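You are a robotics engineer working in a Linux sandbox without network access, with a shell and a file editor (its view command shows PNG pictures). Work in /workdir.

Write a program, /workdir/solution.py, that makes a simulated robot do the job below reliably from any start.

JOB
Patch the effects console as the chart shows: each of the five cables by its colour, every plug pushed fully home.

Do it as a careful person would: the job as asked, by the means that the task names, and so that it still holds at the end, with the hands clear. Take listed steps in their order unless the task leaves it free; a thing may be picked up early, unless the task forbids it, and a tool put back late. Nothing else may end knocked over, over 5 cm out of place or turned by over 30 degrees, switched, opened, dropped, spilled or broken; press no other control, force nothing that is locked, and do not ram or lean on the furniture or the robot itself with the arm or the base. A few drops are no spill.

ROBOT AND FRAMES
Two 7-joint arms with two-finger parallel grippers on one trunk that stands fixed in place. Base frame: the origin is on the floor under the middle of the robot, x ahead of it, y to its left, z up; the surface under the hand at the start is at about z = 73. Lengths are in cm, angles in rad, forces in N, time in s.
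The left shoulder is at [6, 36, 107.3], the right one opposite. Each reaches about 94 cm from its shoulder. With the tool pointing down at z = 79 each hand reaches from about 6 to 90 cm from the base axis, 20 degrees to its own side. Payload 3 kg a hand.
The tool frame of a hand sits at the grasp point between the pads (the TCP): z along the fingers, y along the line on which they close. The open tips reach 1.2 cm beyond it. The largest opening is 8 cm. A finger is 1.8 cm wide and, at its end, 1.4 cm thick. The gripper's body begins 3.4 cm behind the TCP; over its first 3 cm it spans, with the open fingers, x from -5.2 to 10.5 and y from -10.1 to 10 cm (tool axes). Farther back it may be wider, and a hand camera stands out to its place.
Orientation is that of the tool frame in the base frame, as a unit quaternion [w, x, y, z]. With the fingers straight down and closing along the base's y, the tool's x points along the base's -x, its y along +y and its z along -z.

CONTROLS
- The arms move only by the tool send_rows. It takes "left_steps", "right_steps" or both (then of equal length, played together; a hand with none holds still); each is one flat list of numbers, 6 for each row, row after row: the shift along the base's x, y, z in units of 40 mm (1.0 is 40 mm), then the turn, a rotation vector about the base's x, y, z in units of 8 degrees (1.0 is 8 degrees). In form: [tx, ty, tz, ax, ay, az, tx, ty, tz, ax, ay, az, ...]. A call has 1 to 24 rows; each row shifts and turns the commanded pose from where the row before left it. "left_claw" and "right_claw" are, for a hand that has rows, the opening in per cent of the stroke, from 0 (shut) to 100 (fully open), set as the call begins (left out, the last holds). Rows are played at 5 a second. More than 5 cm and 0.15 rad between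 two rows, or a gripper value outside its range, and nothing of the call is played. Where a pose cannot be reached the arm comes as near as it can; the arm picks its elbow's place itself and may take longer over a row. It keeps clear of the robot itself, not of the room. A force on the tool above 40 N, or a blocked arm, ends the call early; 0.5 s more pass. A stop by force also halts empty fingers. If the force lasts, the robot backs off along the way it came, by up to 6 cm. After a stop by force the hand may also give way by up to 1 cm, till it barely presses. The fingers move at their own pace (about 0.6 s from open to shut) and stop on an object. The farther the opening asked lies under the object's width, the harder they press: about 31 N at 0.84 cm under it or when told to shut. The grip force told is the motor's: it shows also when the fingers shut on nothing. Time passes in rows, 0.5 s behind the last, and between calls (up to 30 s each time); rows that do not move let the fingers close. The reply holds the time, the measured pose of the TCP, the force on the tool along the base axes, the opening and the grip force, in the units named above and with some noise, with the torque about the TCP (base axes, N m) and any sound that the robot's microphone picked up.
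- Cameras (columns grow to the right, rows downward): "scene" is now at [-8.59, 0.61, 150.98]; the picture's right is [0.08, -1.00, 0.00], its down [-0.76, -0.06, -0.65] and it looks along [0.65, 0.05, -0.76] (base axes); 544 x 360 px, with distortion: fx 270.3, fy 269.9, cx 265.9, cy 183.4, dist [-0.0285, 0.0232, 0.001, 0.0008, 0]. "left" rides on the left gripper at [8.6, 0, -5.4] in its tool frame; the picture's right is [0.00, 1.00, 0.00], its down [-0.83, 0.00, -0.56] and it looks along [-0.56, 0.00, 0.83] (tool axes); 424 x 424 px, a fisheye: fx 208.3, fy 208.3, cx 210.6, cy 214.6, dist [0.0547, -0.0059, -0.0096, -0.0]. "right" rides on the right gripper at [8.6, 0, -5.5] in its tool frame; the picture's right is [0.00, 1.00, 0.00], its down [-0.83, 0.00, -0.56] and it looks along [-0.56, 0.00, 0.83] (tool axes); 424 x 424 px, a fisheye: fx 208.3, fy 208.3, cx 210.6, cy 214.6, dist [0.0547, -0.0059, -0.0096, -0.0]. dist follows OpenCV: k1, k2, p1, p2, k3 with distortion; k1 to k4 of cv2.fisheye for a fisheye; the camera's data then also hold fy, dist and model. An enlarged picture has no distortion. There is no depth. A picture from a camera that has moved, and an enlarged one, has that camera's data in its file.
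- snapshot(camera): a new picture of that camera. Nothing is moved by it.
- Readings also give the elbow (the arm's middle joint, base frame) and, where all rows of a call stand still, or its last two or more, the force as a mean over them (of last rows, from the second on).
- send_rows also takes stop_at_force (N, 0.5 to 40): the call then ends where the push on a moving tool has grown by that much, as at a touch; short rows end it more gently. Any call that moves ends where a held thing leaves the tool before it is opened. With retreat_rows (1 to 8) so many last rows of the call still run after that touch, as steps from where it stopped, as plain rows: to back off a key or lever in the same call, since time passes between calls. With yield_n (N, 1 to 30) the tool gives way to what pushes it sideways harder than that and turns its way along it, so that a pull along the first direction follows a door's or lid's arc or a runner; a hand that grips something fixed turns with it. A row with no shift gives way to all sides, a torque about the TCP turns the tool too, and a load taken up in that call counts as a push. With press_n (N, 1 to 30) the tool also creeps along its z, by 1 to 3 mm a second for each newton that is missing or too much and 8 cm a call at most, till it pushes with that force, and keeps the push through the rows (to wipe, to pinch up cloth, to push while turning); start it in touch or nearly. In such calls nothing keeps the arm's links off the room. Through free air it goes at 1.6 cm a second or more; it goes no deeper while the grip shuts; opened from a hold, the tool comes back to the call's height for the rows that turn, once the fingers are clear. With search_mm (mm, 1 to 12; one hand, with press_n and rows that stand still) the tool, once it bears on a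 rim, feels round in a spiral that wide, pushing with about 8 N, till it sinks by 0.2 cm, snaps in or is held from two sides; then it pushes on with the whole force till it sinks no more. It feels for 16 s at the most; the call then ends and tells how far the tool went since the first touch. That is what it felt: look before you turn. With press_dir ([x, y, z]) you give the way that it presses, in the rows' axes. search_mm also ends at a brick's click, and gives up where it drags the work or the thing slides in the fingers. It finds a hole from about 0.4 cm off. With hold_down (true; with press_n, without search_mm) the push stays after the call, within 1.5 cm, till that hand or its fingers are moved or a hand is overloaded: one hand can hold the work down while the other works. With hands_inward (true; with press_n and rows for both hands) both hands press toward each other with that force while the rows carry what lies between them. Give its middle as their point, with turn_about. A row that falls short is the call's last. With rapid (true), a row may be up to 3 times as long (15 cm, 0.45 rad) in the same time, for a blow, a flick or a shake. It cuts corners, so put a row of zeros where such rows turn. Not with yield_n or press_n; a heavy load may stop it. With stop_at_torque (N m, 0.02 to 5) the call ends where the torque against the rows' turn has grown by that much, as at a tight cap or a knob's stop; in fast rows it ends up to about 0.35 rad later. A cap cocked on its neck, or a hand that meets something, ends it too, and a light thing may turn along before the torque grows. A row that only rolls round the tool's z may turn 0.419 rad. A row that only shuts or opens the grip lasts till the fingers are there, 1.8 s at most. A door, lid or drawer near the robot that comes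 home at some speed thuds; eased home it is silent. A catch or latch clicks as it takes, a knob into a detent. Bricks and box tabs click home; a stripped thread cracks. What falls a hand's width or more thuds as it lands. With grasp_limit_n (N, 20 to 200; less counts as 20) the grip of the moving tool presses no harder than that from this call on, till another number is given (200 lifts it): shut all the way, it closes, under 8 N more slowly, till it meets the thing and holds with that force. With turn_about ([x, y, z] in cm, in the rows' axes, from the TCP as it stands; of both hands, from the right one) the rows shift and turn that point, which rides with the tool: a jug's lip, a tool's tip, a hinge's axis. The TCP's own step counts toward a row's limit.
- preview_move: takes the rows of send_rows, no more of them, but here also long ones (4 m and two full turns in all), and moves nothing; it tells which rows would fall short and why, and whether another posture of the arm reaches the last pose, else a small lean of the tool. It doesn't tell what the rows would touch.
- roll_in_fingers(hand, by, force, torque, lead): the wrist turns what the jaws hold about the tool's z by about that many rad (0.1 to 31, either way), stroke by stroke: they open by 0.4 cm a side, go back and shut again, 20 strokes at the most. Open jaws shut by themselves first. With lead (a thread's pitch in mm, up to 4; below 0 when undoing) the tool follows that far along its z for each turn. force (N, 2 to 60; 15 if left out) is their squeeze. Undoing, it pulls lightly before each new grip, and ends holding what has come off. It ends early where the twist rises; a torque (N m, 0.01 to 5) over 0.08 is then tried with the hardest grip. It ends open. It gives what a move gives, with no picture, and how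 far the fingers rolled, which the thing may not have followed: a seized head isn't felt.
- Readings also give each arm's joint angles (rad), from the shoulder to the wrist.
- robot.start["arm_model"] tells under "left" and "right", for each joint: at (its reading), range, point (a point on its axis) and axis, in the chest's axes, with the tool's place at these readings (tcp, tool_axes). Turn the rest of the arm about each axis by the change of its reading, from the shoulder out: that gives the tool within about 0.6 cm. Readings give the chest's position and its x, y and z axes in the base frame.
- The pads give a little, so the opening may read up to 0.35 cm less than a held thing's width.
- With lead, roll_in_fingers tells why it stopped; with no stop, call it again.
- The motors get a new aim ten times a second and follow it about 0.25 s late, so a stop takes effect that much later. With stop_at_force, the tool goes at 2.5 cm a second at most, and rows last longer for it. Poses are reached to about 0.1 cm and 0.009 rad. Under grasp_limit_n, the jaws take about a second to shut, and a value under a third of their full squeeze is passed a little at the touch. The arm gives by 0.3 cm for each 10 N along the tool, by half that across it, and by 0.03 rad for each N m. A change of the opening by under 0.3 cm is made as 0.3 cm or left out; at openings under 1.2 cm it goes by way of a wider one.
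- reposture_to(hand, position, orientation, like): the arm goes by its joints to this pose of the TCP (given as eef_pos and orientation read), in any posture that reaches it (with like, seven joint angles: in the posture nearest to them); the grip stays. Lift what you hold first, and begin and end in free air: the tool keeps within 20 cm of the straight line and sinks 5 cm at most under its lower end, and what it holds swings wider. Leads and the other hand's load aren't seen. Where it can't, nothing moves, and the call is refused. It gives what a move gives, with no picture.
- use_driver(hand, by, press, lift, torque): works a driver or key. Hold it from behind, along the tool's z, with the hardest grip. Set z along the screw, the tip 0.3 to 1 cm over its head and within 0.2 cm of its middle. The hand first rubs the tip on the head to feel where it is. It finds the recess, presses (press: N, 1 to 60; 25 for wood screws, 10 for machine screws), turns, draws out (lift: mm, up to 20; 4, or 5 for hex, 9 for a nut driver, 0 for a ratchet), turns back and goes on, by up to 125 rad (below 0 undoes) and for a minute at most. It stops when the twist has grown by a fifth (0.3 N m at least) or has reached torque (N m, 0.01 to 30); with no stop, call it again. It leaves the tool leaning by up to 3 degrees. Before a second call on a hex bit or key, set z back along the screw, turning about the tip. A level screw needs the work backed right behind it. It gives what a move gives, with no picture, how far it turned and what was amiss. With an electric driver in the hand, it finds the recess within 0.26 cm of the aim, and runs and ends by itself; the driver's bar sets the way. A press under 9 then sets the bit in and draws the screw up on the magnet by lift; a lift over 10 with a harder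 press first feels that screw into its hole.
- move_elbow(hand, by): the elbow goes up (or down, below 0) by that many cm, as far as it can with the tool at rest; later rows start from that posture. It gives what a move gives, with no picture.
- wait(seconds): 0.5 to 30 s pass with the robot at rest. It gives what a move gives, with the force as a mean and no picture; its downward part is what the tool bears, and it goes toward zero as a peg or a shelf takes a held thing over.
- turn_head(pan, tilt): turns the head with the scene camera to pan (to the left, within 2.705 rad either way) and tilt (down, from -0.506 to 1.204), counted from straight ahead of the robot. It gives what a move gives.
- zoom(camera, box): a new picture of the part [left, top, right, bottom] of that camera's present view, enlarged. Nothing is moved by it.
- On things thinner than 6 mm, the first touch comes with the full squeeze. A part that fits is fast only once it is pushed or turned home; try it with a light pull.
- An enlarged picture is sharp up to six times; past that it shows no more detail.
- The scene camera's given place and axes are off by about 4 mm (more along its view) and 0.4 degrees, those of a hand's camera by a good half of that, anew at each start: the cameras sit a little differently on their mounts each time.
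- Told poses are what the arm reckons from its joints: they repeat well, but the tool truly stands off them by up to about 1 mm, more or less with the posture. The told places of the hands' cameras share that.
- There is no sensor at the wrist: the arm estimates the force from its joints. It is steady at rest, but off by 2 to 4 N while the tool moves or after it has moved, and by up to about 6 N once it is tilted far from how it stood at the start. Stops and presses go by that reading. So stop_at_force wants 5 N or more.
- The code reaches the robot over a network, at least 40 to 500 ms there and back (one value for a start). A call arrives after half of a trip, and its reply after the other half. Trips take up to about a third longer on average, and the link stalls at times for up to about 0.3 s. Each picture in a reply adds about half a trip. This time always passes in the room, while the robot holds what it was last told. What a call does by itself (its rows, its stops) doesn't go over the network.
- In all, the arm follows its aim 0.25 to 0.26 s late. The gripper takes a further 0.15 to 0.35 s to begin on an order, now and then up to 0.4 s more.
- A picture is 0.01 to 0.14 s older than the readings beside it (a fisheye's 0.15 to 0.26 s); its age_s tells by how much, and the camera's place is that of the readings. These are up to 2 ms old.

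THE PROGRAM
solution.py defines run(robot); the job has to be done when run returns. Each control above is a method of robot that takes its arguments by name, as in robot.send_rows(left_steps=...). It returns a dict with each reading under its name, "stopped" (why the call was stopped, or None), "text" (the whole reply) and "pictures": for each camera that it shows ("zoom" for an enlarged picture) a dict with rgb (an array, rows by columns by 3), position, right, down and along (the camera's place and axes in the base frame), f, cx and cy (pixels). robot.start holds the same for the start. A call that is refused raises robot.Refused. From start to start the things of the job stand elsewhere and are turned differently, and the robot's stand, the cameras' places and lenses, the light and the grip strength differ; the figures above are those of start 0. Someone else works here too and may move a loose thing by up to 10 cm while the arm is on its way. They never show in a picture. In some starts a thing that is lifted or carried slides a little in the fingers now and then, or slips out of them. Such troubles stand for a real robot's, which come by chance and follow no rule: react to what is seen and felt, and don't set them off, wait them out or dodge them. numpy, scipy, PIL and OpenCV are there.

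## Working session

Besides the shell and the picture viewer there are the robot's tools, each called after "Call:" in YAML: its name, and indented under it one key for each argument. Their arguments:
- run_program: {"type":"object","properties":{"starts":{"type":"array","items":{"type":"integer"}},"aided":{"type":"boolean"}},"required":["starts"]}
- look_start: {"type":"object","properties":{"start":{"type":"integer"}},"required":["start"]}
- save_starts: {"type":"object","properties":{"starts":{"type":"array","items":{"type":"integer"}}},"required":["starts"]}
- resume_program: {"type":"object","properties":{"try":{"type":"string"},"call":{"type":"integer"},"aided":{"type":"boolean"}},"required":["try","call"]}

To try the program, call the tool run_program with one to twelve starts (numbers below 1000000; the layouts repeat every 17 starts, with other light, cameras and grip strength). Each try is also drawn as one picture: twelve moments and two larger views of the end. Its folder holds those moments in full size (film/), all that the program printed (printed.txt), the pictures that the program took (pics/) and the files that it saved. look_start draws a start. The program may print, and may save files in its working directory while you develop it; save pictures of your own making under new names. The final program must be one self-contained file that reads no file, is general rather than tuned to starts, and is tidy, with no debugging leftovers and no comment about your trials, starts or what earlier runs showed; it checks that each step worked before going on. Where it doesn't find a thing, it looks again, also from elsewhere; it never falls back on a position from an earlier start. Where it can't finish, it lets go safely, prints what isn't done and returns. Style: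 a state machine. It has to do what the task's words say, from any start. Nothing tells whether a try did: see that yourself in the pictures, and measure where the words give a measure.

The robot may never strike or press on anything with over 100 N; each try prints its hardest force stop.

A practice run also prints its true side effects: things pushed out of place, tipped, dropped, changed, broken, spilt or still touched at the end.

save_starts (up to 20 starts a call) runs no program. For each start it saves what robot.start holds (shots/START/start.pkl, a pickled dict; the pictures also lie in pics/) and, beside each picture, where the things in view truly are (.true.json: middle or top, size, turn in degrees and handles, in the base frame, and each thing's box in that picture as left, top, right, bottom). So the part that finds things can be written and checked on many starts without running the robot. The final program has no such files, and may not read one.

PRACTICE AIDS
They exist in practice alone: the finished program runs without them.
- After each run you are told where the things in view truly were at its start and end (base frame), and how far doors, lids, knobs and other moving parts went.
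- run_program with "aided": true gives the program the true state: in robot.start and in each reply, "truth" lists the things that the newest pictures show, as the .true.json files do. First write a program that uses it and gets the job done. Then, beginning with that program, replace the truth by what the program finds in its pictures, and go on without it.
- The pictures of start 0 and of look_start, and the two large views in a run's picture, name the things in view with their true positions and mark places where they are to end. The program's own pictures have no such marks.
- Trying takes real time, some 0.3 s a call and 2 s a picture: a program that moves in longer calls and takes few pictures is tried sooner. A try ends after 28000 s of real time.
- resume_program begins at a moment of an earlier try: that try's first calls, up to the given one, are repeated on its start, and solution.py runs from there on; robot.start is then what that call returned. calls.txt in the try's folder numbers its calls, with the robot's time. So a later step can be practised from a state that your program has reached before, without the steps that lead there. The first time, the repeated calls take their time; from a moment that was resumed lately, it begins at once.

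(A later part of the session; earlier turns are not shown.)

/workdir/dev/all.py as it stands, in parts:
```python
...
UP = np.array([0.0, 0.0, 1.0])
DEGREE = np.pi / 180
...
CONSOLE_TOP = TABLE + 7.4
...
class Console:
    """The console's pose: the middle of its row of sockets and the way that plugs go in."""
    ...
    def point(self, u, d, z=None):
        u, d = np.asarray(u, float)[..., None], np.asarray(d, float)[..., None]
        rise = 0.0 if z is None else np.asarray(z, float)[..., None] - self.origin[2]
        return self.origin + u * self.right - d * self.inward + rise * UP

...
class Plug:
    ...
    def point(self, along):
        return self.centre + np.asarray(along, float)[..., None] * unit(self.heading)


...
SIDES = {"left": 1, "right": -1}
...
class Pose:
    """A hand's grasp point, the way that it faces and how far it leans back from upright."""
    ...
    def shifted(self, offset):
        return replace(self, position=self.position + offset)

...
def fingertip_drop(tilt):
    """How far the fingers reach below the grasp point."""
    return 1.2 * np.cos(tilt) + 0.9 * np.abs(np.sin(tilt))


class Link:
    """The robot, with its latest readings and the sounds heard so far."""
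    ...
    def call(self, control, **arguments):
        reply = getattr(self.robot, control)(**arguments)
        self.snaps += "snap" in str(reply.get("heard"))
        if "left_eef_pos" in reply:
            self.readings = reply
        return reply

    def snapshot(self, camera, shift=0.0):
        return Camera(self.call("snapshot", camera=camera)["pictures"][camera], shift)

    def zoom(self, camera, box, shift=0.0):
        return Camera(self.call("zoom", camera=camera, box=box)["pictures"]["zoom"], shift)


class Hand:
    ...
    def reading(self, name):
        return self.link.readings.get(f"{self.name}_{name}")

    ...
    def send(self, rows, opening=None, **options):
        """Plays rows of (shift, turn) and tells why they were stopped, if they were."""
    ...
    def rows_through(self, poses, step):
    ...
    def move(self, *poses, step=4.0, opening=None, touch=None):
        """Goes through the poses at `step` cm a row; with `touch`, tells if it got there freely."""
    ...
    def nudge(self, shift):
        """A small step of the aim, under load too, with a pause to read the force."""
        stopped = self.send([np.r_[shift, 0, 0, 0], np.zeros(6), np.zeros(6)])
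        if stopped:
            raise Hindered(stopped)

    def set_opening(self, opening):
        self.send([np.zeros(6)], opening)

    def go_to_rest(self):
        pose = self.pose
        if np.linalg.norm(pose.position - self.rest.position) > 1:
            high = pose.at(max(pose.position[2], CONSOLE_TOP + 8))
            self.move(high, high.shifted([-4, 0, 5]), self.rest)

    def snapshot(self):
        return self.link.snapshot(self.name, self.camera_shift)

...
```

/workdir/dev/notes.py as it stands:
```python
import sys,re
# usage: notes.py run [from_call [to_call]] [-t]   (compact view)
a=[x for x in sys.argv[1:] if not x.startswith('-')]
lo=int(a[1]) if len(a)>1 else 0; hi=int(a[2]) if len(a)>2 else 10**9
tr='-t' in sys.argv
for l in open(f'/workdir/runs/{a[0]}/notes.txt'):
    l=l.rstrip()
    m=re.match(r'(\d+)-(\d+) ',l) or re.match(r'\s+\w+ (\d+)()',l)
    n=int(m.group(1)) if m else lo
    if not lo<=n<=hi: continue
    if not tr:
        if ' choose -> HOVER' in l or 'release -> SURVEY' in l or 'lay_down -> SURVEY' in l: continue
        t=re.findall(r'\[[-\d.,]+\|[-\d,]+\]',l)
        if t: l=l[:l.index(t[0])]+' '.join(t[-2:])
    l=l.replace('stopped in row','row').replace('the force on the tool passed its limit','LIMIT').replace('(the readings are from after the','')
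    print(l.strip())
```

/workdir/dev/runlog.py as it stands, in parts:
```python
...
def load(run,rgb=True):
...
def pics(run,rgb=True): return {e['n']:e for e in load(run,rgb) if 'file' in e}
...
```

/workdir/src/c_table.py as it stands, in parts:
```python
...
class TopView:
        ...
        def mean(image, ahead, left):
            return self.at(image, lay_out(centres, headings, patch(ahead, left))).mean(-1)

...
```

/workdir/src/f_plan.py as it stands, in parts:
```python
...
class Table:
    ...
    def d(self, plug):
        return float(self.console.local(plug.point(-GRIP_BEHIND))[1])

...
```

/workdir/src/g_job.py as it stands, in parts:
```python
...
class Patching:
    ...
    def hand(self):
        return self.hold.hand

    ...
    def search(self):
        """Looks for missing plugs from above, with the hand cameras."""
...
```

View /tmp/m.png

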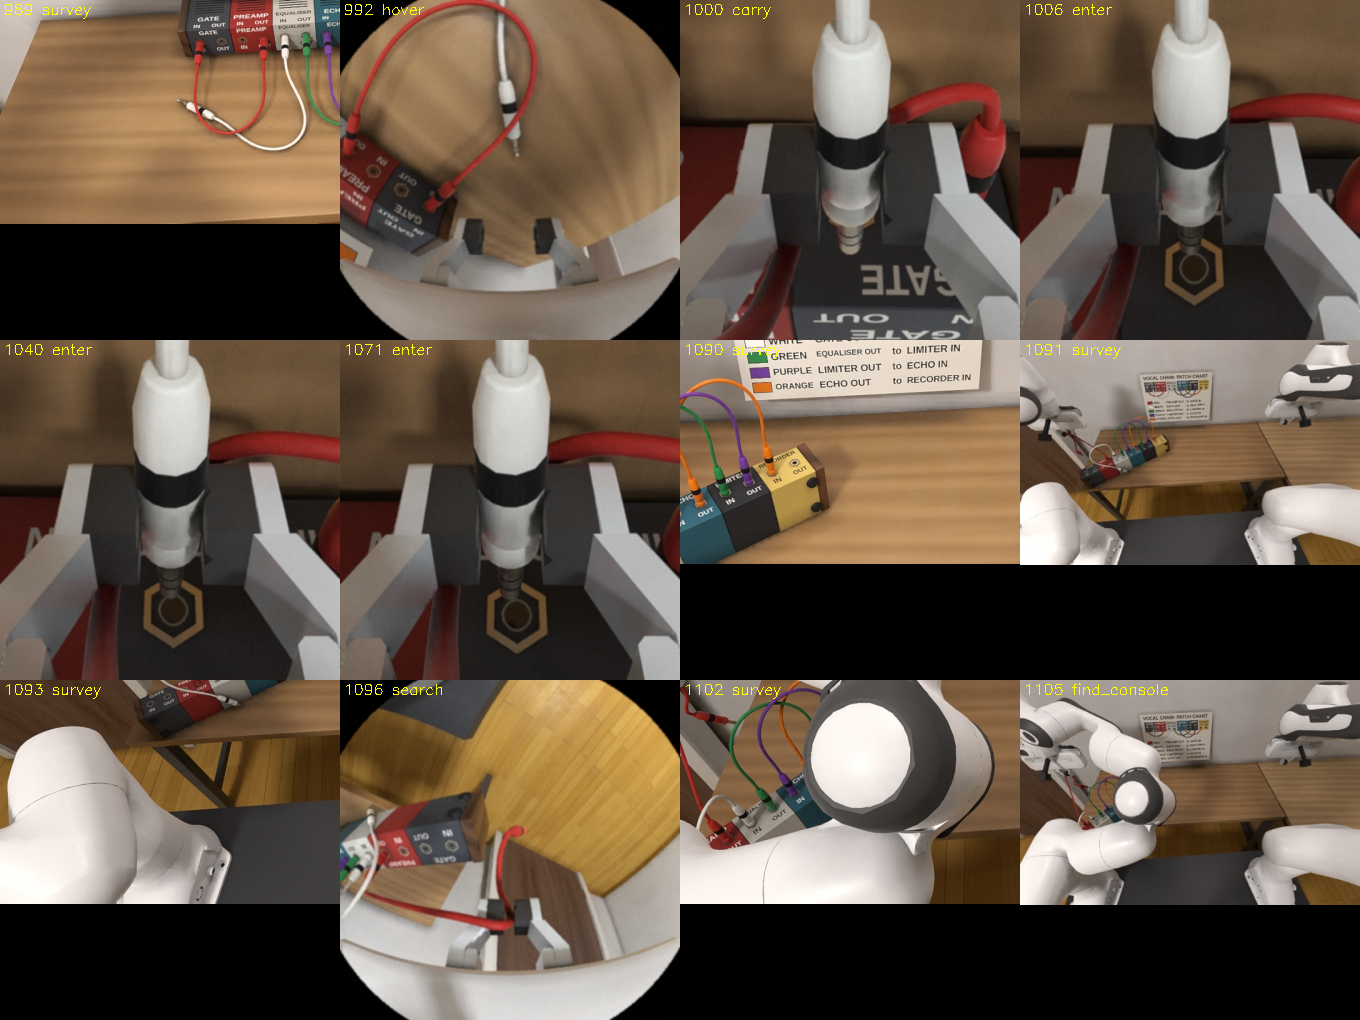

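```bash
cd /workdir && cat > dev/aimstat.py <<'EOF'
import re,sys,glob,numpy as np
rows=[]
for run in sys.argv[1:]:
  for f in sorted(glob.glob(f'/workdir/runs/{run}_start*/notes.txt')):
    held=None; hand=None; out=[]
    for l in open(f):
        m=re.search(r'-> GRASP .* (left|right) at',l)
        if m: hand=m.group(1); n=0
        m=re.search(r'held \d+ \w+ \[(.*?)\] pitch (\S+) yaw (\S+) \| hex \[(.*?)\]',l)
        if m: held=eval(m.group(1)),float(m.group(2)),eval(m.group(4))
        if ' enter -> ' in l: n+=1
        if ' enter -> PUSH' in l:
            t=np.array([[float(x) for x in re.split('[,|]',s)] for s in re.findall(r'\[([-\d.,]+\|[-\d,]+)\]',l)])
            e=t[-3:].mean(0)
            out.append((hand[0],n,held[1],*held[2],e[1],e[2],e[4],e[5]))
    print(f.split('/')[-2])
    for h in 'lr':
        o=np.array([x[1:] for x in out if x[0]==h])
        if len(o): 
            print(' ',h,'tries',o[:,0].astype(int).tolist(),'hex',o[:,2:4].mean(0).round(2),o[:,2:4].std(0).round(2),'sc min',o[:,4].min(),'in-hex',(o[:,5:7]-o[:,2:4]).mean(0).round(2),(o[:,5:7]-o[:,2:4]).std(0).round(2),'F',o[:,7:].mean(0).round(1))
            rows+=o.tolist()
o=np.array(rows); print(len(o),'in',o[:,5:7].mean(0).round(3),o[:,5:7].std(0).round(3),'in-hex',(o[:,5:7]-o[:,2:4]).mean(0).round(3),(o[:,5:7]-o[:,2:4]).std(0).round(3))
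EOF
python dev/aimstat.py 009; grep -h -A12 "push -> " runs/009_start{7,9,10}/notes.txt | grep "survey" | sed 's/.*| //' | grep -o "[gw]([-0-9]*,[-0-9]*,-\?[3-9][0-9],[.0-9]*)" | sort | uniq -c | sort -k2 | tr '\n' ' '; grep -c "push -> " runs/009_start10/notes.txt; python dev/notes.py 009_start10 -t | grep -B1 "push ->" | grep -v "^--" | grep -A1 -v "heard\|push ->" | grep "push" | cut -c1-900
```

```text
009_start10
  l tries [1, 3, 3, 1] hex [0.05 0.11] [0.06 0.02] sc min 0.36 in-hex [-0.   -0.01] [0.01 0.09] F [0.3 2.2]
  r tries [3, 3, 1, 1, 1, 3] hex [-0.06  0.1 ] [0.03 0.02] sc min 0.48 in-hex [0. 0.] [0.01 0.06] F [1.  1.2]
009_start11
  l tries [1, 1, 3] hex [-0.1   0.07] [0.07 0.06] sc min 0.5 in-hex [ 0.02 -0.01] [0.02 0.03] F [-1.8  1.9]
  r tries [3, 3, 3, 1, 1, 1] hex [-0.1   0.11] [0.06 0.03] sc min 0.5 in-hex [0.01 0.  ] [0.02 0.07] F [-0.6  1.2]
009_start2
  l tries [3, 1] hex [-0.04  0.07] [0.06 0.  ] sc min 0.52 in-hex [ 0.02 -0.01] [0.03 0.05] F [-0.7  0.8]
  r tries [1, 3, 1] hex [-0.11  0.07] [0.02 0.02] sc min 0.52 in-hex [-0.    0.01] [0.01 0.04] F [-0.4  0.9]
009_start7
  l tries [1, 3, 3, 1] hex [0.07 0.12] [0.11 0.05] sc min 0.27 in-hex [ 0.02 -0.06] [0.05 0.11] F [0.2 1.8]
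  r tries [1, 3, 1, 3, 3, 3] hex [-0.09  0.13] [0.02 0.03] sc min 0.38 in-hex [ 0.01 -0.02] [0.02 0.05] F [-0.6  2. ]
009_start8
  l tries [1, 1] hex [-0.06  0.08] [0.06 0.02] sc min 0.54 in-hex [ 0.03 -0.06] [0.01 0.04] F [-2.3  2.2]
  r tries [3, 3] hex [-0.09  0.1 ] [0.03 0.02] sc min 0.49 in-hex [0.01 0.08] [0.01 0.03] F [-1.   0.3]
009_start9
  l tries [1, 1, 3, 3] hex [-0.07  0.07] [0.03 0.03] sc min 0.51 in-hex [0.03 0.01] [0.03 0.05] F [-2.4  1.2]
  r tries [1, 3, 1, 1, 3, 3] hex [-0.11  0.1 ] [0.03 0.03] sc min 0.42 in-hex [0.   0.05] [0.04 0.07] F [-0.8  1.1]
48 in [-0.052  0.098] [0.079 0.074] in-hex [ 0.01 -0.  ] [0.028 0.072]
      1 g(17,15,-64,0.87)       1 g(19,15,-66,0.87)       1 g(19,17,-72,0.84)       1 w(-20,12,-32,0.84)       1 w(-21,15,-32,0.85)       1 w(-21,15,-33,0.86)       1 w(-21,15,-33,0.88)       1 w(-25,15,62,0.81)       1 w(-25,15,65,0.84)       2 w(-25,8,30,0.89)       2 w(-26,12,-33,0.86)       1 w(-28,14,71,0.89)       2 w(-30,11,31,0.90) 10
295-327 t513 push -> RELEASE helper [2.98, -2.81] [3.0, -2.0, 24.3] [-0.91,0.04,0.10|10,2,1] [-0.91,0.04,0.10|12,-0,2] [-0.90,0.04,0.10|15,-0,3] [-0.76,0.01,0.13|18,0,4] [-0.76,0.01,0.13|18,0,4] [-0.64,0.04,0.13|22,1,4] [-0.64,0.04,0.13|21,1,4] [-0.62,0.04,0.13|24,1,4] [-0.61,0.04,0.15|23,1,2] [-0.60,0.04,0.15|26,-1,3] [-0.58,0.02,0.16|29,-1,4] [-0.57,0.02,0.17|28,-1,3] [-0.35,0.01,0.19|25,-1,1] [-0.34,0.01,0.19|25,-1,1] [-0.34,0.01,0.19|28,-1,2] [-0.10,-0.01,0.19|25,-1,1] [-0.10,-0.01,0.20|25,0,1] [-0.09,-0.01,0.20|28,-1,2] [-0.09,-0.01,0.20|28,-1,2] [0.17,-0.04,0.23|24,-1,1] [0.18,-0.04,0.23|26,1,1] [0.18,-0.04,0.23|29,-1,2] [0.19,-0.04,0.24|29,-1,2] [0.28,-0.03,0.25|24,-0,-0] [0.29,-0.03,0.25|24,-0,-0] [0.40,-0.05,0.25|24,-1,-1] [0.41,-0.05,0.25|28,-1,2] [0.41,-0.05,0.25|28,-1,2] [0.61,-0.07,0.27|22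,0,-2] [0.62,-0.07,0.27|24,-0,-0] [0.62,-0.07,0.27|27,-0,1] [0.83,-0.06,0.28|23,-1,-0] 
627-667 t1034 push -> RELEASE helper [6.97, -2.88] [5.5, -3.0, 24.8] [-0.94,0.13,-0.01|9,2,1] [-0.90,0.13,-0.02|12,2,2] [-0.84,0.14,-0.03|15,1,2] [-0.73,0.15,-0.03|13,1,1] [-0.70,0.15,-0.02|16,1,2] [-0.70,0.15,-0.02|20,1,3] [-0.69,0.15,-0.02|23,1,3] [-0.68,0.15,-0.02|26,1,4] [-0.64,0.15,-0.00|28,-1,3] [-0.64,0.15,-0.00|28,-1,3] [-0.60,0.15,-0.01|30,-1,2] [-0.60,0.15,-0.01|29,-1,2] [-0.59,0.15,-0.01|29,-1,2] [-0.55,0.16,-0.01|28,1,1] [-0.54,0.16,-0.01|30,1,2] [-0.53,0.16,-0.01|29,1,1] [-0.52,0.16,-0.01|29,1,1] [-0.51,0.16,-0.01|26,-0,-1] [-0.50,0.16,-0.00|29,-1,-0] [-0.50,0.16,-0.00|29,-1,-0] [-0.46,0.13,0.01|30,1,1] [-0.45,0.13,0.01|30,1,1] [-0.44,0.14,0.02|29,-0,0] [-0.44,0.14,0.02|29,-0,0] [-0.43,0.14,0.02|29,-0,0] [-0.25,0.19,0.03|27,-0,-1] [-0.25,0.19,0.03|30,1,2] [-0.24,0.19,0.03|30,1,1] [-0.24,0.19,0.03|30,-0,-0] [-0.23,0.19,0.03|30,-0,-0] [-0.23,0.19,0.03|29,-0,-0] [-0.23,0.19,0.0
```

```bash
cd /workdir && cp solution.py dev/sol_009.py && cat dev/all.py > solution.py && cat >> solution.py <<'EOF'

def run(robot):
    link=Link(robot); r=robot.start
    for h in SIDES: print(h, r[h+'_eef_pos'], r[h+'_joint angles'], r[h+'_elbow'])
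    R=Hand(link,'right')
    rows=[0.2,0,-0.12,0,0,0]*5
    p=robot.preview_move(right_steps=rows); print(p['text'][:900])
    r=robot.send_rows(right_steps=rows); print(r['text'][:700])
    robot.snapshot(camera='scene'); robot.zoom(camera='scene',box=[150,20,400,200])
EOF
```

```text
(no output)
```

Call:
resume_program:
  try: "009_start8"
  call: 356

```text
start 8: the program ran to its end; ended at 582 s after 4 calls; force stops 2, the hardest at 40 N; side effects: patch rack is still touched; patch green cable a is still touched; picture: runs/010_start8/film.png
truly, at the start (base frame, cm): red patch cable middle [45.8, 10.1, 73.3]; red patch plug middle [57.3, 15.4, 73.7], turned -79.0 degrees; red patch plug middle [58.5, 9.5, 73.7], turned -79.0 degrees; white patch cable middle [54.7, 35.9, 73.3]; white patch plug middle [67.1, 33.1, 73.7], turned -116.0 degrees; white patch plug middle [64.5, 27.7, 73.7], turned -116.0 degrees; green patch cable middle [51.5, -15.6, 73.3]; green patch plug middle [62.2, -8.8, 73.7], turned -71.0 degrees; green patch plug middle [64.2, -14.5, 73.7], turned -71.0 degrees; purple patch cable middle [55.9, -3.4, 73.3]; purple patch plug middle [66.9, 3.0, 73.7], turned -73.0 degrees; purple patch plug middle [68.6, -2.7, 73.7], turned -73.0 degrees; orange patch cable middle [56.1, -34.4, 73.3]; orange patch plug middle [65.4, -25.8, 73.7], turned -61.0 degrees; orange patch plug middle [68.4, -31.0, 73.7], turned -61.0 degrees; effects console middle [80.3, 1.7, 76.7], turned -90.0 degrees
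truly, at the end (base frame, cm): red patch cable middle [61.8, 17.9, 75.6]; red patch plug middle [73.9, 23.8, 77.0], turned -90.0 degrees; red patch plug middle [73.8, 11.8, 77.0], turned -91.0 degrees; white patch cable middle [52.3, 35.9, 73.3]; white patch plug middle [64.7, 39.1, 73.7], turned -91.0 degrees; white patch plug middle [64.5, 32.5, 73.7], turned -90.0 degrees; green patch cable middle [54.0, -2.0, 75.6]; green patch plug middle [67.7, 3.5, 79.7], turned -90.0 degrees; green patch plug middle [60.4, -17.2, 73.7], turned -145.0 degrees; purple patch cable middle [61.6, -6.1, 75.6]; purple patch plug middle [73.7, -0.2, 77.0], turned -90.0 degrees; purple patch plug middle [73.7, -12.2, 77.0], turned -91.0 degrees; orange patch cable middle [51.9, -35.9, 73.3]; orange patch plug middle [64.2, -33.4, 73.7], turned -92.0 degrees; orange patch plug middle [64.3, -40.0, 73.7], turned -97.0 degrees; effects console middle [80.3, 1.7, 76.7], turned -90.0 degrees
left [78.19, 24.89, 81.84] [0.291, 0.796, -0.147, 1.662, 0.124, 0.419, 0.089] [33.39, 29.0, 123.6]
right [65.62, 3.69, 80.87] [2.857, -1.616, -1.663, 1.475, -1.71, 1.436, 1.21] [38.61, -37.01, 105.11]
right hand would fall short: row 2, 3, 4, 5 (row 2: joint 1, 2 at its end (1 is at the shoulder); short by 1.1 cm and 0.0 rad; another posture of the arm reaches the last pose)
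time_s: 581.4
left_eef_pos: [78.19, 24.89, 81.84]
left_orientation: [0.138, 0.004, 0.99, 0.0]
left_contact_force: [3.7, 1.4, 25.0]
left_still pressing with: 25
left_ft_torque: [0.25, 0.09, -0.07]
left_width: 0.0
left_finger_force: 24.2
left_joint angles: [0.291, 0.796, -0.147, 1.662, 0.124, 0.419, 0.089]
left_elbow: [33.39, 29.0, 123.6]
right_eef_pos: [66.31, 3.55, 80.42]
right_orientation: [0.055, 0.002, 0.998, -0.001]
right_contact_force: [0.6, -1.0, 1.3]
right_ft_torque: [0.28, 0.12, -0.09]
right_width: 1.26
right_finger_force: 31.6
right_joint angles: [2.861, -1.721, -1.571, 1.45, -1.82, 1.511, 1.178]
right_elbow: [38.29, -36.69, 102.59]
right hand out of reach, approached as far as the
```

```bash
cd /workdir && python - <<'EOF'
import sys; sys.path.insert(0,'dev')
import runlog,numpy as np,pickle
for run in ['009_start8','009_start11']:
    P=runlog.pics(run,False); last={}
    print(run)
    for n,e in P.items():
        if n>560: break
        for h in ['right']:
            q=np.array(e['st'][h+'_joint angles'])
            if e['state'] in('survey','hover','carry') and (h not in last or np.abs(q-last[h]).max()>0.25):
                print(n,e['state'],h[0],np.round(e['st'][h+'_eef_pos']).tolist(),q.round(1).tolist(),np.round(e['st'][h+'_elbow']).tolist()); last[h]=q
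s=pickle.load(open('shots/0/start.pkl','rb'))
for h in ['left','right']:
    m=s['arm_model'][h]; print(h,{k:(v if k!='joints' else None) for k,v in m.items()} if isinstance(m,dict) else m)
print(s['arm_model']['right'])
EOF
```

```text
009_start8
12 survey r [42.0, -46.0, 108.0] [0.0, -0.6, -0.3, 2.6, -0.2, 1.1, -0.1] [-5.0, -39.0, 138.0]
16 hover r [71.0, -30.0, 84.0] [0.2, 0.6, -0.1, 1.9, 0.2, 0.6, -0.5] [30.0, -32.0, 129.0]
26 survey r [42.0, -46.0, 108.0] [0.2, -0.6, -0.4, 2.6, -0.3, 1.1, -0.1] [-5.0, -42.0, 138.0]
30 hover r [68.0, -25.0, 84.0] [0.4, 0.5, -0.2, 2.0, 0.3, 0.5, -0.4] [28.0, -28.0, 130.0]
40 survey r [42.0, -46.0, 108.0] [0.3, -0.6, -0.5, 2.6, -0.3, 1.2, 0.0] [-5.0, -44.0, 137.0]
44 hover r [67.0, -14.0, 84.0] [0.6, 0.6, -0.3, 1.9, 0.3, 0.6, -0.2] [27.0, -23.0, 129.0]
54 survey r [42.0, -46.0, 108.0] [0.4, -0.7, -0.6, 2.6, -0.4, 1.2, 0.1] [-5.0, -46.0, 136.0]
58 hover r [64.0, -8.0, 84.0] [0.8, 0.6, -0.4, 1.9, 0.4, 0.6, -0.4] [25.0, -21.0, 129.0]
68 survey r [42.0, -46.0, 108.0] [0.6, -0.8, -0.8, 2.6, -0.6, 1.3, 0.2] [-5.0, -52.0, 133.0]
72 hover r [71.0, -2.0, 84.0] [0.9, 0.9, -0.6, 1.5, 0.6, 0.8, -0.1] [27.0, -15.0, 121.0]
79 carry r [66.0, -12.0, 81.0] [1.0, 0.8, -0.6, 1.9, 0.7, 0.6, -0.0] [25.0, -16.0, 126.0]
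136 survey r [42.0, -46.0, 108.0] [0.7, -0.8, -0.8, 2.5, -0.6, 1.3, 0.2] [-5.0, -53.0, 133.0]
140 hover r [69.0, 4.0, 84.0] [1.0, 0.9, -0.6, 1.4, 0.6, 0.9, -0.3] [26.0, -14.0, 120.0]
147 carry r [66.0, -0.0, 81.0] [1.1, 0.9, -0.7, 1.6, 0.7, 0.8, 0.2] [23.0, -12.0, 121.0]
206 survey r [42.0, -46.0, 108.0] [0.8, -0.9, -0.9, 2.5, -0.7, 1.3, 0.3] [-5.0, -56.0, 131.0]
344 hover r [65.0, -21.0, 84.0] [2.4, -0.9, -2.1, 2.0, -1.2, 0.9, 1.0] [31.0, -49.0, 124.0]
351 carry r [66.0, 4.0, 81.0] [2.9, -1.6, -1.7, 1.5, -1.7, 1.4, 1.2] [39.0, -37.0, 105.0]
367 survey r [42.0, -46.0, 108.0] [1.2, -1.4, -1.0, 2.5, -1.0, 1.8, 0.6] [1.0, -67.0, 116.0]
371 hover r [66.0, -22.0, 86.0] [2.2, -1.3, -1.7, 1.9, -1.5, 1.3, 1.3] [31.0, -55.0, 114.0]
381 survey r [42.0, -46.0, 108.0] [1.2, -1.4, -1.0, 2.5, -1.0, 1.8, 0.6] [2.0, -67.0, 116.0]
385 hover r [65.0, -16.0, 84.0] [2.3, -1.4, -1.7, 1.9, -1.5, 1.3, 1.0] [33.0, -53.0, 112.0]
392 carry r [66.0, 4.0, 81.0] [2.9, -1.6, -1.7, 1.5, -1.7, 1.4, 1.2] [39.0, -37.0, 106.0]
408 survey r [42.0, -46.0, 108.0] [1.2, -1.5, -1.0, 2.5, -1.0, 1.8, 0.6] [2.0, -67.0, 115.0]
412 hover r [70.0, -16.0, 84.0] [2.4, -1.5, -1.7, 1.7, -1.5, 1.3, 0.5] [35.0, -51.0, 110.0]
419 carry r [65.0, 4.0, 81.0] [2.9, -1.5, -1.8, 1.5, -1.6, 1.3, 1.2] [39.0, -37.0, 108.0]
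435 survey r [42.0, -46.0, 108.0] [1.2, -1.4, -1.0, 2.5, -1.0, 1.8, 0.6] [1.0, -67.0, 117.0]
439 hover r [65.0, -17.0, 84.0] [2.3, -1.3, -1.8, 1.9, -1.5, 1.2, 1.0] [33.0, -54.0, 113.0]
446 carry r [65.0, 4.0, 81.0] [2.9, -1.6, -1.7, 1.5, -1.7, 1.4, 1.2] [39.0, -37.0, 106.0]
453 survey r [42.0, -46.0, 108.0] [1.2, -1.4, -1.0, 2.5, -1.0, 1.8, 0.6] [1.0, -67.0, 116.0]
457 hover r [64.0, -9.0, 84.0] [2.5, -1.2, -1.8, 1.8, -1.4, 1.2, 1.5] [36.0, -47.0, 115.0]
459 survey r [42.0, -46.0, 108.0] [1.2, -1.4, -1.0, 2.5, -1.0, 1.8, 0.6] [1.0, -67.0, 116.0]
463 hover r [63.0, -8.0, 84.0] [2.5, -1.3, -1.8, 1.8, -1.5, 1.2, 1.3] [36.0, -47.0, 114.0]
465 survey r [42.0, -46.0, 108.0] [1.2, -1.4, -1.0, 2.5, -1.0, 1.8, 0.6] [1.0, -67.0, 116.0]
469 hover r [64.0, -9.0, 84.0] [2.5, -1.3, -1.8, 1.8, -1.4, 1.2, 1.5] [36.0, -47.0, 115.0]
471 survey r [42.0, -46.0, 108.0] [1.2, -1.5, -1.0, 2.5, -1.0, 1.8, 0.6] [2.0, -67.0, 115.0]
475 hover r [60.0, -8.0, 86.0] [2.5, -1.2, -1.8, 1.9, -1.4, 1.2, 1.8] [35.0, -47.0, 117.0]
477 survey r [42.0, -46.0, 108.0] [1.2, -1.4, -1.0, 2.5, -1.0, 1.8, 0.6] [1.0, -67.0, 116.0]
481 hover r [63.0, -8.0, 84.0] [2.5, -1.3, -1.8, 1.8, -1.5, 1.2, 1.3] [36.0, -47.0, 114.0]
483 survey r [42.0, -46.0, 108.0] [1.2, -1.4, -1.0, 2.5, -1.0, 1.8, 0.6] [2.0, -67.0, 116.0]
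487 hover r [59.0, -7.0, 87.0] [2.5, -1.2, -1.8, 2.0, -1.4, 1.2, 1.7] [35.0, -47.0, 118.0]
489 survey r [42.0, -46.0, 108.0] [1.2, -1.5, -1.0, 2.5, -1.0, 1.8, 0.6] [2.0, -67.0, 115.0]
493 hover r [58.0, -6.0, 87.0] [2.5, -1.2, -1.8, 2.0, -1.4, 1.3, 1.5] [35.0, -47.0, 117.0]
495 survey r [42.0, -46.0, 108.0] [1.2, -1.5, -1.0, 2.5, -1.0, 1.8, 0.6] [2.0, -67.0, 115.0]
499 hover r [58.0, -5.0, 88.0] [2.5, -1.2, -1.7, 2.0, -1.4, 1.3, 1.2] [35.0, -47.0, 116.0]
501 survey r [42.0, -46.0, 108.0] [1.2, -1.5, -1.0, 2.5, -1.0, 1.8, 0.6] [2.0, -67.0, 115.0]
505 hover r [60.0, -8.0, 86.0] [2.5, -1.2, -1.8, 1.9, -1.4, 1.2, 1.7] [35.0, -47.0, 118.0]
507 survey r [42.0, -46.0, 108.0] [1.2, -1.5, -1.0, 2.5, -1.0, 1.8, 0.6] [2.0, -67.0, 115.0]
511 hover r [64.0, -9.0, 84.0] [2.5, -1.3, -1.8, 1.8, -1.5, 1.3, 1.5] [36.0, -47.0, 114.0]
513 survey r [42.0, -46.0, 108.0] [1.2, -1.4, -1.0, 2.5, -1.0, 1.8, 0.6] [1.0, -67.0, 117.0]
517 hover r [59.0, -7.0, 87.0] [2.5, -1.1, -1.8, 2.0, -1.3, 1.2, 1.6] [35.0, -46.0, 119.0]
519 survey r [42.0, -46.0, 108.0] [1.2, -1.4, -1.0, 2.5, -1.0, 1.8, 0.6] [1.0, -67.0, 117.0]
523 hover r [57.0, -4.0, 88.0] [2.5, -1.2, -1.7, 2.0, -1.4, 1.2, 1.1] [35.0, -47.0, 118.0]
525 survey r [42.0, -46.0, 108.0] [1.2, -1.4, -1.0, 2.5, -1.0, 1.8, 0.6] [1.0, -67.0, 116.0]
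529 hover r [63.0, -8.0, 84.0] [2.5, -1.3, -1.8, 1.8, -1.4, 1.2, 1.3] [36.0, -47.0, 115.0]
531 survey r [42.0, -46.0, 108.0] [1.2, -1.4, -1.0, 2.5, -1.0, 1.8, 0.6] [1.0, -67.0, 116.0]
535 hover r [60.0, -8.0, 86.0] [2.5, -1.1, -1.8, 1.9, -1.3, 1.2, 1.8] [35.0, -47.0, 118.0]
537 survey r [42.0, -46.0, 108.0] [1.2, -1.4, -1.0, 2.5, -1.0, 1.8, 0.6] [1.0, -67.0, 116.0]
541 hover r [58.0, -6.0, 87.0] [2.5, -1.2, -1.8, 2.0, -1.4, 1.2, 1.4] [35.0, -47.0, 117.0]
543 survey r [42.0, -46.0, 108.0] [1.2, -1.4, -1.0, 2.5, -1.0, 1.8, 0.6] [1.0, -67.0, 116.0]
547 hover r [59.0, -7.0, 87.0] [2.5, -1.2, -1.8, 2.0, -1.4, 1.2, 1.7] [35.0, -47.0, 118.0]
549 survey r [42.0, -46.0, 108.0] [1.2, -1.4, -1.0, 2.5, -1.0, 1.8, 0.6] [1.0, -67.0, 116.0]
553 hover r [63.0, -8.0, 84.0] [2.5, -1.3, -1.8, 1.8, -1.5, 1.2, 1.3] [36.0, -47.0, 114.0]
555 survey r [42.0, -46.0, 108.0] [1.2, -1.5, -1.0, 2.5, -1.0, 1.8, 0.6] [2.0, -67.0, 116.0]
559 hover r [57.0, -4.0, 88.0] [2.5, -1.3, -1.7, 2.0, -1.4, 1.3, 1.1] [35.0, -48.0, 116.0]
009_start11
12 survey r [42.0, -46.0, 108.0] [-0.0, -0.6, -0.2, 2.6, -0.1, 1.1, -0.2] [-4.0, -37.0, 138.0]
16 hover r [57.0, -18.0, 84.0] [0.3, 0.4, 0.1, 2.3, -0.2, 0.4, 0.4] [24.0, -31.0, 134.0]
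26 survey r [42.0, -46.0, 108.0] [-0.1, -0.6, -0.1, 2.6, -0.1, 1.1, -0.2] [-4.0, -36.0, 138.0]
30 hover r [57.0, -11.0, 84.0] [0.3, 0.4, 0.2, 2.2, -0.2, 0.4, 0.0] [25.0, -30.0, 133.0]
40 survey r [42.0, -46.0, 108.0] [0.0, -0.6, -0.3, 2.6, -0.2, 1.1, -0.1] [-4.0, -39.0, 138.0]
44 hover r [57.0, -3.0, 84.0] [0.5, 0.5, 0.1, 2.0, -0.2, 0.5, 0.7] [26.0, -25.0, 131.0]
113 survey r [42.0, -46.0, 108.0] [-0.1, -0.6, -0.2, 2.6, -0.1, 1.1, -0.2] [-4.0, -36.0, 138.0]
117 hover r [57.0, 5.0, 84.0] [0.5, 0.6, 0.2, 1.9, -0.2, 0.6, -0.3] [27.0, -24.0, 129.0]
124 carry r [62.0, -0.0, 81.0] [0.7, 0.7, -0.1, 1.8, -0.0, 0.6, 0.6] [27.0, -20.0, 126.0]
184 survey r [42.0, -46.0, 108.0] [0.2, -0.6, -0.4, 2.6, -0.2, 1.1, -0.1] [-5.0, -41.0, 138.0]
303 hover r [61.0, -21.0, 84.0] [0.4, 0.4, -0.1, 2.2, 0.0, 0.4, 0.3] [25.0, -30.0, 133.0]
310 carry r [62.0, 4.0, 81.0] [0.7, 0.7, -0.1, 1.7, 0.0, 0.6, 0.6] [27.0, -19.0, 125.0]
375 survey r [42.0, -46.0, 108.0] [0.2, -0.6, -0.4, 2.6, -0.2, 1.1, -0.1] [-5.0, -41.0, 138.0]
379 hover r [57.0, -20.0, 84.0] [0.3, 0.4, -0.0, 2.3, -0.2, 0.5, 1.7] [24.0, -30.0, 134.0]
386 carry r [62.0, -8.0, 81.0] [0.2, 0.6, 0.2, 2.0, -0.4, 0.5, 0.7] [30.0, -29.0, 128.0]
426 survey r [42.0, -46.0, 108.0] [-0.2, -0.6, -0.0, 2.6, -0.0, 1.1, -0.3] [-3.0, -34.0, 138.0]
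left {'at': [0.10734, -0.17698, 0.08674, 2.43124, 0.0199, 0.88593, 0.18047], 'range': [[-2.86234, 2.86234], [-1.72788, 1.72788], [-2.86234, 2.86234], [0.10472, 3.03687], [-2.86234, 2.86234], [-0.57596, 3.12414], [-3.64774, 2.07694]], 'point': [[6.0, 36.0, 0.0], [6.0, 36.0, 0.0], [0.47, 36.6, 31.11], [8.44, 35.02, 32.55], [42.81, 28.59, 14.68], [42.81, 28.59, 14.68], [51.48, 27.01, 3.98]], 'axis': [[0.0, 0.0, -1.0], [0.1071, 0.9942, 0.0], [0.175, -0.0189, -0.9844], [0.1915, 0.9814, 0.0152], [-0.7624, 0.139, 0.632], [0.1791, 0.9838, -0.0002], [-0.0006, 0.0004, 1.0]], 'slides': [False, False, False, False, False, False, False], 'tcp': [51.48, 27.0, -6.02], 'tool_axes': [[-1.0, -0.0005, -0.0006], [-0.0005, 1.0, -0.0004], [0.0006, -0.0004, -1.0]]}
right {'at': [0.28274, -0.11641, 0.09704, 2.3356, 0.01414, 0.92223, 0.37053], 'range': [[-2.86234, 2.86234], [-1.72788, 1.72788], [-2.86234, 2.86234], [0.10472, 3.03687], [-2.86234, 2.86234], [-0.57596, 3.12414], [-3.64774, 2.07694]], 'point': [[6.0, -36.0, 0.0], [6.0, -36.0, 0.0], [2.48, -37.02, 31.39], [10.08, -33.98, 32.34], [43.21, -20.98, 15.71], [43.21, -20.98, 15.71], [51.41, -17.8, 5.0]], 'axis': [[0.0, 0.0, 1.0], [-0.279, 0.9603, 0.0], [-0.1115, -0.0324, 0.9932], [-0.3702, 0.9289, -0.0113], [0.7426, 0.2886, -0.6043], [-0.3622, 0.9321, 0.0], [-0.0002, -0.0001, -1.0]], 'slides': [False, False, False, False, False, False, False], 'tcp': [51.4, -17.8, -5.0], 'tool_axes': [[-1.0, -0.0001, 0.0002], [-0.0001, 1.0, -0.0001], [-0.0002, -0.0001, -1.0]]}
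{'at': [0.28274, -0.11641, 0.09704, 2.3356, 0.01414, 0.92223, 0.37053], 'range': [[-2.86234, 2.86234], [-1.72788, 1.72788], [-2.86234, 2.86234], [0.10472, 3.03687], [-2.86234, 2.86234], [-0.57596, 3.12414], [-3.64774, 2.07694]], 'point': [[6.0, -36.0, 0.0], [6.0, -36.0, 0.0], [2.48, -37.02, 31.39], [10.08, -33.98, 32.34], [43.21, -20.98, 15.71], [43.21, -20.98, 15.71], [51.41, -17.8, 5.0]], 'axis': [[0.0, 0.0, 1.0], [-0.279, 0.9603, 0.0], [-0.1115, -0.0324, 0.9932], [-0.3702, 0.9289, -0.0113], [0.7426, 0.2886, -0.6043], [-0.3622, 0.9321, 0.0], [-0.0002, -0.0001, -1.0]], 'slides': [False, False, False, False, False, False, False], 'tcp': [51.4, -17.8, -5.0], 'tool_axes': [[-1.0, -0.0001, 0.0002], [-0.0001, 1.0, -0.0001], [-0.0002, -0.0001, -1.0]]}
```

```bash
cd /workdir && cat dev/all.py > solution.py && cat >> solution.py <<'EOF'

def run(robot):
    link=Link(robot); R=Hand(link,'right')
    con=Console(np.array([71.39,2.08,77]),2.4*DEGREE)
    pose=Pose(con.point(19,-3,CONSOLE_TOP+fingertip_drop(15*DEGREE)),con.heading,15*DEGREE)
    def say(k): print(k,np.round(R.pose.position,1),R.reading('joint angles'),R.force)
    say('0')
    rows,_=R.rows_through([pose.shifted(14*UP-6*con.inward),pose.shifted(2*UP)],4.0)
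    print(len(rows),pose.position)
    print(R.send(rows[:11],0)); say(11)
    for k in range(11,len(rows)):
        print(R.send(rows[k:k+1])); say(k+1)
    R.go_to_rest(); say('rest')
    q=R.reading('orientation')
    r=link.call('reposture_to',hand='right',position=R.rest.position.tolist(),orientation=[0,0,1,0],like=[-0.25,-0.6,0,2.6,0,1.1,-0.25]); say('rep'); print(r['time_s'],r['text'][-200:])
    rows,_=R.rows_through([pose.shifted(14*UP-6*con.inward),pose.shifted(2*UP)],4.0)
    print(R.send(rows+[np.zeros(6)],0)); say('all'); print(link.readings['time_s'],link.readings['text'][-400:])
EOF
```

```text
(no output)
```

Call:
resume_program:
  try: "009_start11"
  call: 539

```text
start 11: the program ran to its end; ended at 973 s after 8 calls; force stops 1, the hardest at 40 N; side effects: patch white cable b is still touched; picture: runs/011_start11/film.png
truly, at the start (base frame, cm): red patch cable middle [41.0, 12.9, 73.3]; red patch plug middle [53.8, 13.7, 73.7], turned -100.0 degrees; red patch plug middle [52.7, 7.8, 73.7], turned -100.0 degrees; white patch cable middle [54.6, 37.6, 73.3]; white patch plug middle [67.0, 34.4, 73.7], turned -118.0 degrees; white patch plug middle [64.1, 29.1, 73.7], turned -118.0 degrees; green patch cable middle [41.6, -15.1, 73.3]; green patch plug middle [53.9, -11.9, 73.7], turned -89.0 degrees; green patch plug middle [54.0, -17.9, 73.7], turned -89.0 degrees; purple patch cable middle [42.0, 0.2, 73.3]; purple patch plug middle [54.4, 3.1, 73.7], turned -90.0 degrees; purple patch plug middle [54.3, -2.9, 73.7], turned -90.0 degrees; orange patch cable middle [58.6, -38.2, 73.3]; orange patch plug middle [68.9, -30.9, 73.7], turned -68.0 degrees; orange patch plug middle [71.2, -36.4, 73.7], turned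 -68.0 degrees; effects console middle [76.4, 2.3, 76.7], turned -89.0 degrees
truly, at the end (base frame, cm): red patch cable middle [57.3, 17.9, 75.6]; red patch plug middle [69.3, 24.1, 77.0], turned -89.0 degrees; red patch plug middle [69.6, 12.2, 77.0], turned -89.0 degrees; white patch cable middle [50.0, 13.1, 75.6]; white patch plug middle [56.9, 28.2, 73.7], turned -35.0 degrees; white patch plug middle [63.2, 7.8, 79.8], turned -88.0 degrees; green patch cable middle [57.8, -2.1, 75.7]; green patch plug middle [69.8, 4.1, 77.0], turned -89.0 degrees; green patch plug middle [70.1, -7.8, 77.0], turned -89.0 degrees; purple patch cable middle [57.9, -6.2, 75.5]; purple patch plug middle [69.9, 0.1, 77.0], turned -88.0 degrees; purple patch plug middle [70.2, -11.8, 77.0], turned -89.0 degrees; orange patch cable middle [58.6, -38.2, 73.3]; orange patch plug middle [68.9, -30.9, 73.7], turned -68.0 degrees; orange patch plug middle [71.2, -36.4, 73.7], turned -68.0 degrees; effects console middle [76.4, 2.3, 76.7], turned -89.0 degrees
0 [ 42.  -46.  108.1] [-0.241, -0.55, -0.03, 2.585, -0.014, 1.107, -0.258] [-2.3 -1.  -0.4]
15 [ 75.18300591 -16.77770681  81.79204813]
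None
11 [ 69.1 -17.2  95.9] [0.063, 0.363, 0.244, 1.97, -0.274, 0.581, 0.45] [-1.  -1.5 -1.2]
None
12 [ 70.6 -17.   92.8] [0.08, 0.452, 0.222, 1.92, -0.304, 0.545, 0.468] [-1.1 -1.7 -0.4]
None
13 [ 72.1 -16.9  89.7] [0.096, 0.543, 0.199, 1.861, -0.326, 0.517, 0.478] [-1.4 -1.4 -0.3]
None
14 [ 73.6 -16.9  86.8] [0.086, 0.637, 0.206, 1.789, -0.37, 0.497, 0.499] [-1.3 -1.3 -0.8]
None
15 [ 75.1 -16.7  83.9] [0.101, 0.73, 0.187, 1.709, -0.379, 0.482, 0.499] [-0.5 -0.8 -0.4]
rest [ 42.  -46.  107.9] [-0.281, -0.55, 0.009, 2.59, 0.002, 1.1, -0.269] [-0.8 -1.  -1.4]
rep [ 42. -46. 108.] [-0.279, -0.552, 0.01, 2.587, 0.002, 1.105, -0.267] [-1.6 -1.2 -0.6]
968.2 _elbow: [-3.12, -33.3, 138.49]
chest position: [0.0, -0.01, 107.29]
chest axes: [[1.0, 0.0, 0.0], [0.0, 1.0, 0.0], [0.0, 0.0, 1.0]]
head pan, tilt: [-0.061, 0.876]
stops so far: 1, the hardest at 40 N
None
all [ 75.1 -16.8  83.8] [0.101, 0.73, 0.183, 1.716, -0.361, 0.468, 0.478] [-4.3 -2.9  0.9]
972.4 3]
right_width: 0.0
right_finger_force: 24.4
right_joint angles: [0.101, 0.73, 0.183, 1.716, -0.361, 0.468, 0.478]
right_elbow: [32.8, -31.69, 125.5]
right joints allow a turn about the tool's z of: [2.269, -4.538]
chest position: [-0.01, -0.01, 107.29]
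chest axes: [[1.0, 0.0001, 0.0001], [-0.0001, 1.0, 0.0], [-0.0001, 0.0, 1.0]]
head pan, tilt: [-0.061, 0.876]
stops so far: 1, the hardest at 40 N
```

```bash
cd /workdir && cat dev/all.py > solution.py && cat >> solution.py <<'EOF'

def run(robot):
    link=Link(robot); R=Hand(link,'right')
    con=Console(np.array([71.39,2.08,77]),2.4*DEGREE)
    pose=Pose(con.point(19,-3,CONSOLE_TOP+fingertip_drop(15*DEGREE)),con.heading,15*DEGREE)
    def say(k): print(k,np.round(R.pose.position,1),R.reading('joint angles'),R.force,R.width)
    say('0')
    for k in range(4):
        rows,_=R.rows_through([pose.shifted(14*UP-6*con.inward),pose.shifted(2*UP)],4.0)
        print(R.send(rows+[np.zeros(6)],0)); say('all')
        if k==0: robot.zoom(camera='scene',box=[150,20,400,200])
        R.go_to_rest(); R.set_opening(2.4)
EOF
```

```text
(no output)
```

Call:
resume_program:
  try: "009_start11"
  call: 539

```text
start 11: the program ran to its end; ended at 994 s after 13 calls; force stops 3, the hardest at 40 N; side effects: patch white cable b is still touched; picture: runs/012_start11/film.png
truly, at the start (base frame, cm): red patch cable middle [41.0, 12.9, 73.3]; red patch plug middle [53.8, 13.7, 73.7], turned -100.0 degrees; red patch plug middle [52.7, 7.8, 73.7], turned -100.0 degrees; white patch cable middle [54.6, 37.6, 73.3]; white patch plug middle [67.0, 34.4, 73.7], turned -118.0 degrees; white patch plug middle [64.1, 29.1, 73.7], turned -118.0 degrees; green patch cable middle [41.6, -15.1, 73.3]; green patch plug middle [53.9, -11.9, 73.7], turned -89.0 degrees; green patch plug middle [54.0, -17.9, 73.7], turned -89.0 degrees; purple patch cable middle [42.0, 0.2, 73.3]; purple patch plug middle [54.4, 3.1, 73.7], turned -90.0 degrees; purple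 patch plug middle [54.3, -2.9, 73.7], turned -90.0 degrees; orange patch cable middle [58.6, -38.2, 73.3]; orange patch plug middle [68.9, -30.9, 73.7], turned -68.0 degrees; orange patch plug middle [71.2, -36.4, 73.7], turned -68.0 degrees; effects console middle [76.4, 2.3, 76.7], turned -89.0 degrees
truly, at the end (base frame, cm): red patch cable middle [57.3, 17.9, 75.6]; red patch plug middle [69.3, 24.1, 77.0], turned -89.0 degrees; red patch plug middle [69.6, 12.2, 77.0], turned -89.0 degrees; white patch cable middle [50.0, 13.1, 75.6]; white patch plug middle [56.9, 28.2, 73.7], turned -35.0 degrees; white patch plug middle [63.2, 7.8, 79.9], turned -88.0 degrees; green patch cable middle [57.8, -2.1, 75.7]; green patch plug middle [69.8, 4.1, 77.0], turned -89.0 degrees; green patch plug middle [70.1, -7.8, 77.0], turned -89.0 degrees; purple patch cable middle [57.9, -6.2, 75.5]; purple patch plug middle [69.9, 0.1, 77.0], turned -88.0 degrees; purple patch plug middle [70.2, -11.8, 77.0], turned -89.0 degrees; orange patch cable middle [58.6, -38.2, 73.3]; orange patch plug middle [68.9, -30.9, 73.7], turned -68.0 degrees; orange patch plug middle [71.2, -36.4, 73.7], turned -68.0 degrees; effects console middle [76.4, 2.3, 76.7], turned -89.0 degrees
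0 [ 42.  -46.  108.1] [-0.241, -0.55, -0.03, 2.585, -0.014, 1.107, -0.258] [-2.3 -1.  -0.4] 0.0
None
all [ 75.1 -16.8  83.7] [0.103, 0.731, 0.183, 1.712, -0.38, 0.476, 0.503] [-3.5 -0.6  0.4] 0.0
stopped in row 16 (right hand): the force on the tool passed its limit at 40 N (the readings are from after the stop); the commanded pose is now the measured one
all [ 75.1 -16.7  84.1] [0.079, 0.728, 0.209, 1.71, -0.401, 0.485, 0.508] [-1.6 -1.2 -0.5] 0.99
stopped in row 16 (right hand): the force on the tool passed its limit at 40 N (the readings are from after the stop); the commanded pose is now the measured one
all [ 75.  -16.8  83.8] [0.056, 0.737, 0.237, 1.703, -0.415, 0.51, 0.513] [-2.2 -1.4 -0.1] 0.0
stopped in row 16 (right hand): the force on the tool passed its limit at 40 N (the readings are from after the stop); the commanded pose is now the measured one
all [ 75.  -16.6  83.9] [0.056, 0.737, 0.237, 1.707, -0.438, 0.497, 0.532] [-1.3 -1.6  0. ] 0.0
```

```bash
cd /workdir && cat dev/all.py > solution.py && cat >> solution.py <<'EOF'

def run(robot):
    link=Link(robot); R=Hand(link,'right')
    con=Console(np.array([71.39,2.08,77]),2.4*DEGREE)
    pose=Pose(con.point(19,-3,CONSOLE_TOP+fingertip_drop(15*DEGREE)),con.heading,15*DEGREE)
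    def say(k): print(k,np.round(R.pose.position,1),R.force,R.width,link.readings['time_s'],link.readings.get('heard'))
    for k in range(9):
        up,step=[(6,4.0),(2,2.0),(2,4.0)][k//3]
        R.move(pose.shifted((12+up)*UP-6*con.inward)) if k>=6 else None
        rows,_=R.rows_through([pose.shifted((12+up)*UP-6*con.inward),pose.shifted(up*UP)][k>=6:],step)
        print(up,step,str(R.send(rows+[np.zeros(6)],0))[:60]); say('all')
        R.go_to_rest(); R.set_opening(2.4)
    # brace by nudges
    R.move(pose.shifted(14*UP-6*con.inward),opening=0); R.move(pose.shifted(1.2*UP),step=1.5); R.nudge(np.zeros(3)); f0=R.force
    R.move(pose.shifted(0.2*UP),step=0.3)
    for k in range(12):
        R.nudge(-0.15*UP); f=R.force-f0; print(np.round(R.pose.position,2),np.round(f,1))
        if f[2]>24: break
    print(robot.wait(seconds=10)['right_contact_force'])
    L=Hand(link,'left'); L.nudge(0.2*UP); L.nudge(-0.2*UP); print(R.force, R.pose.position)
    print(R.send([np.r_[0.4*UP,0,0,0]]*6)); say('up')
EOF
```

```text
(no output)
```

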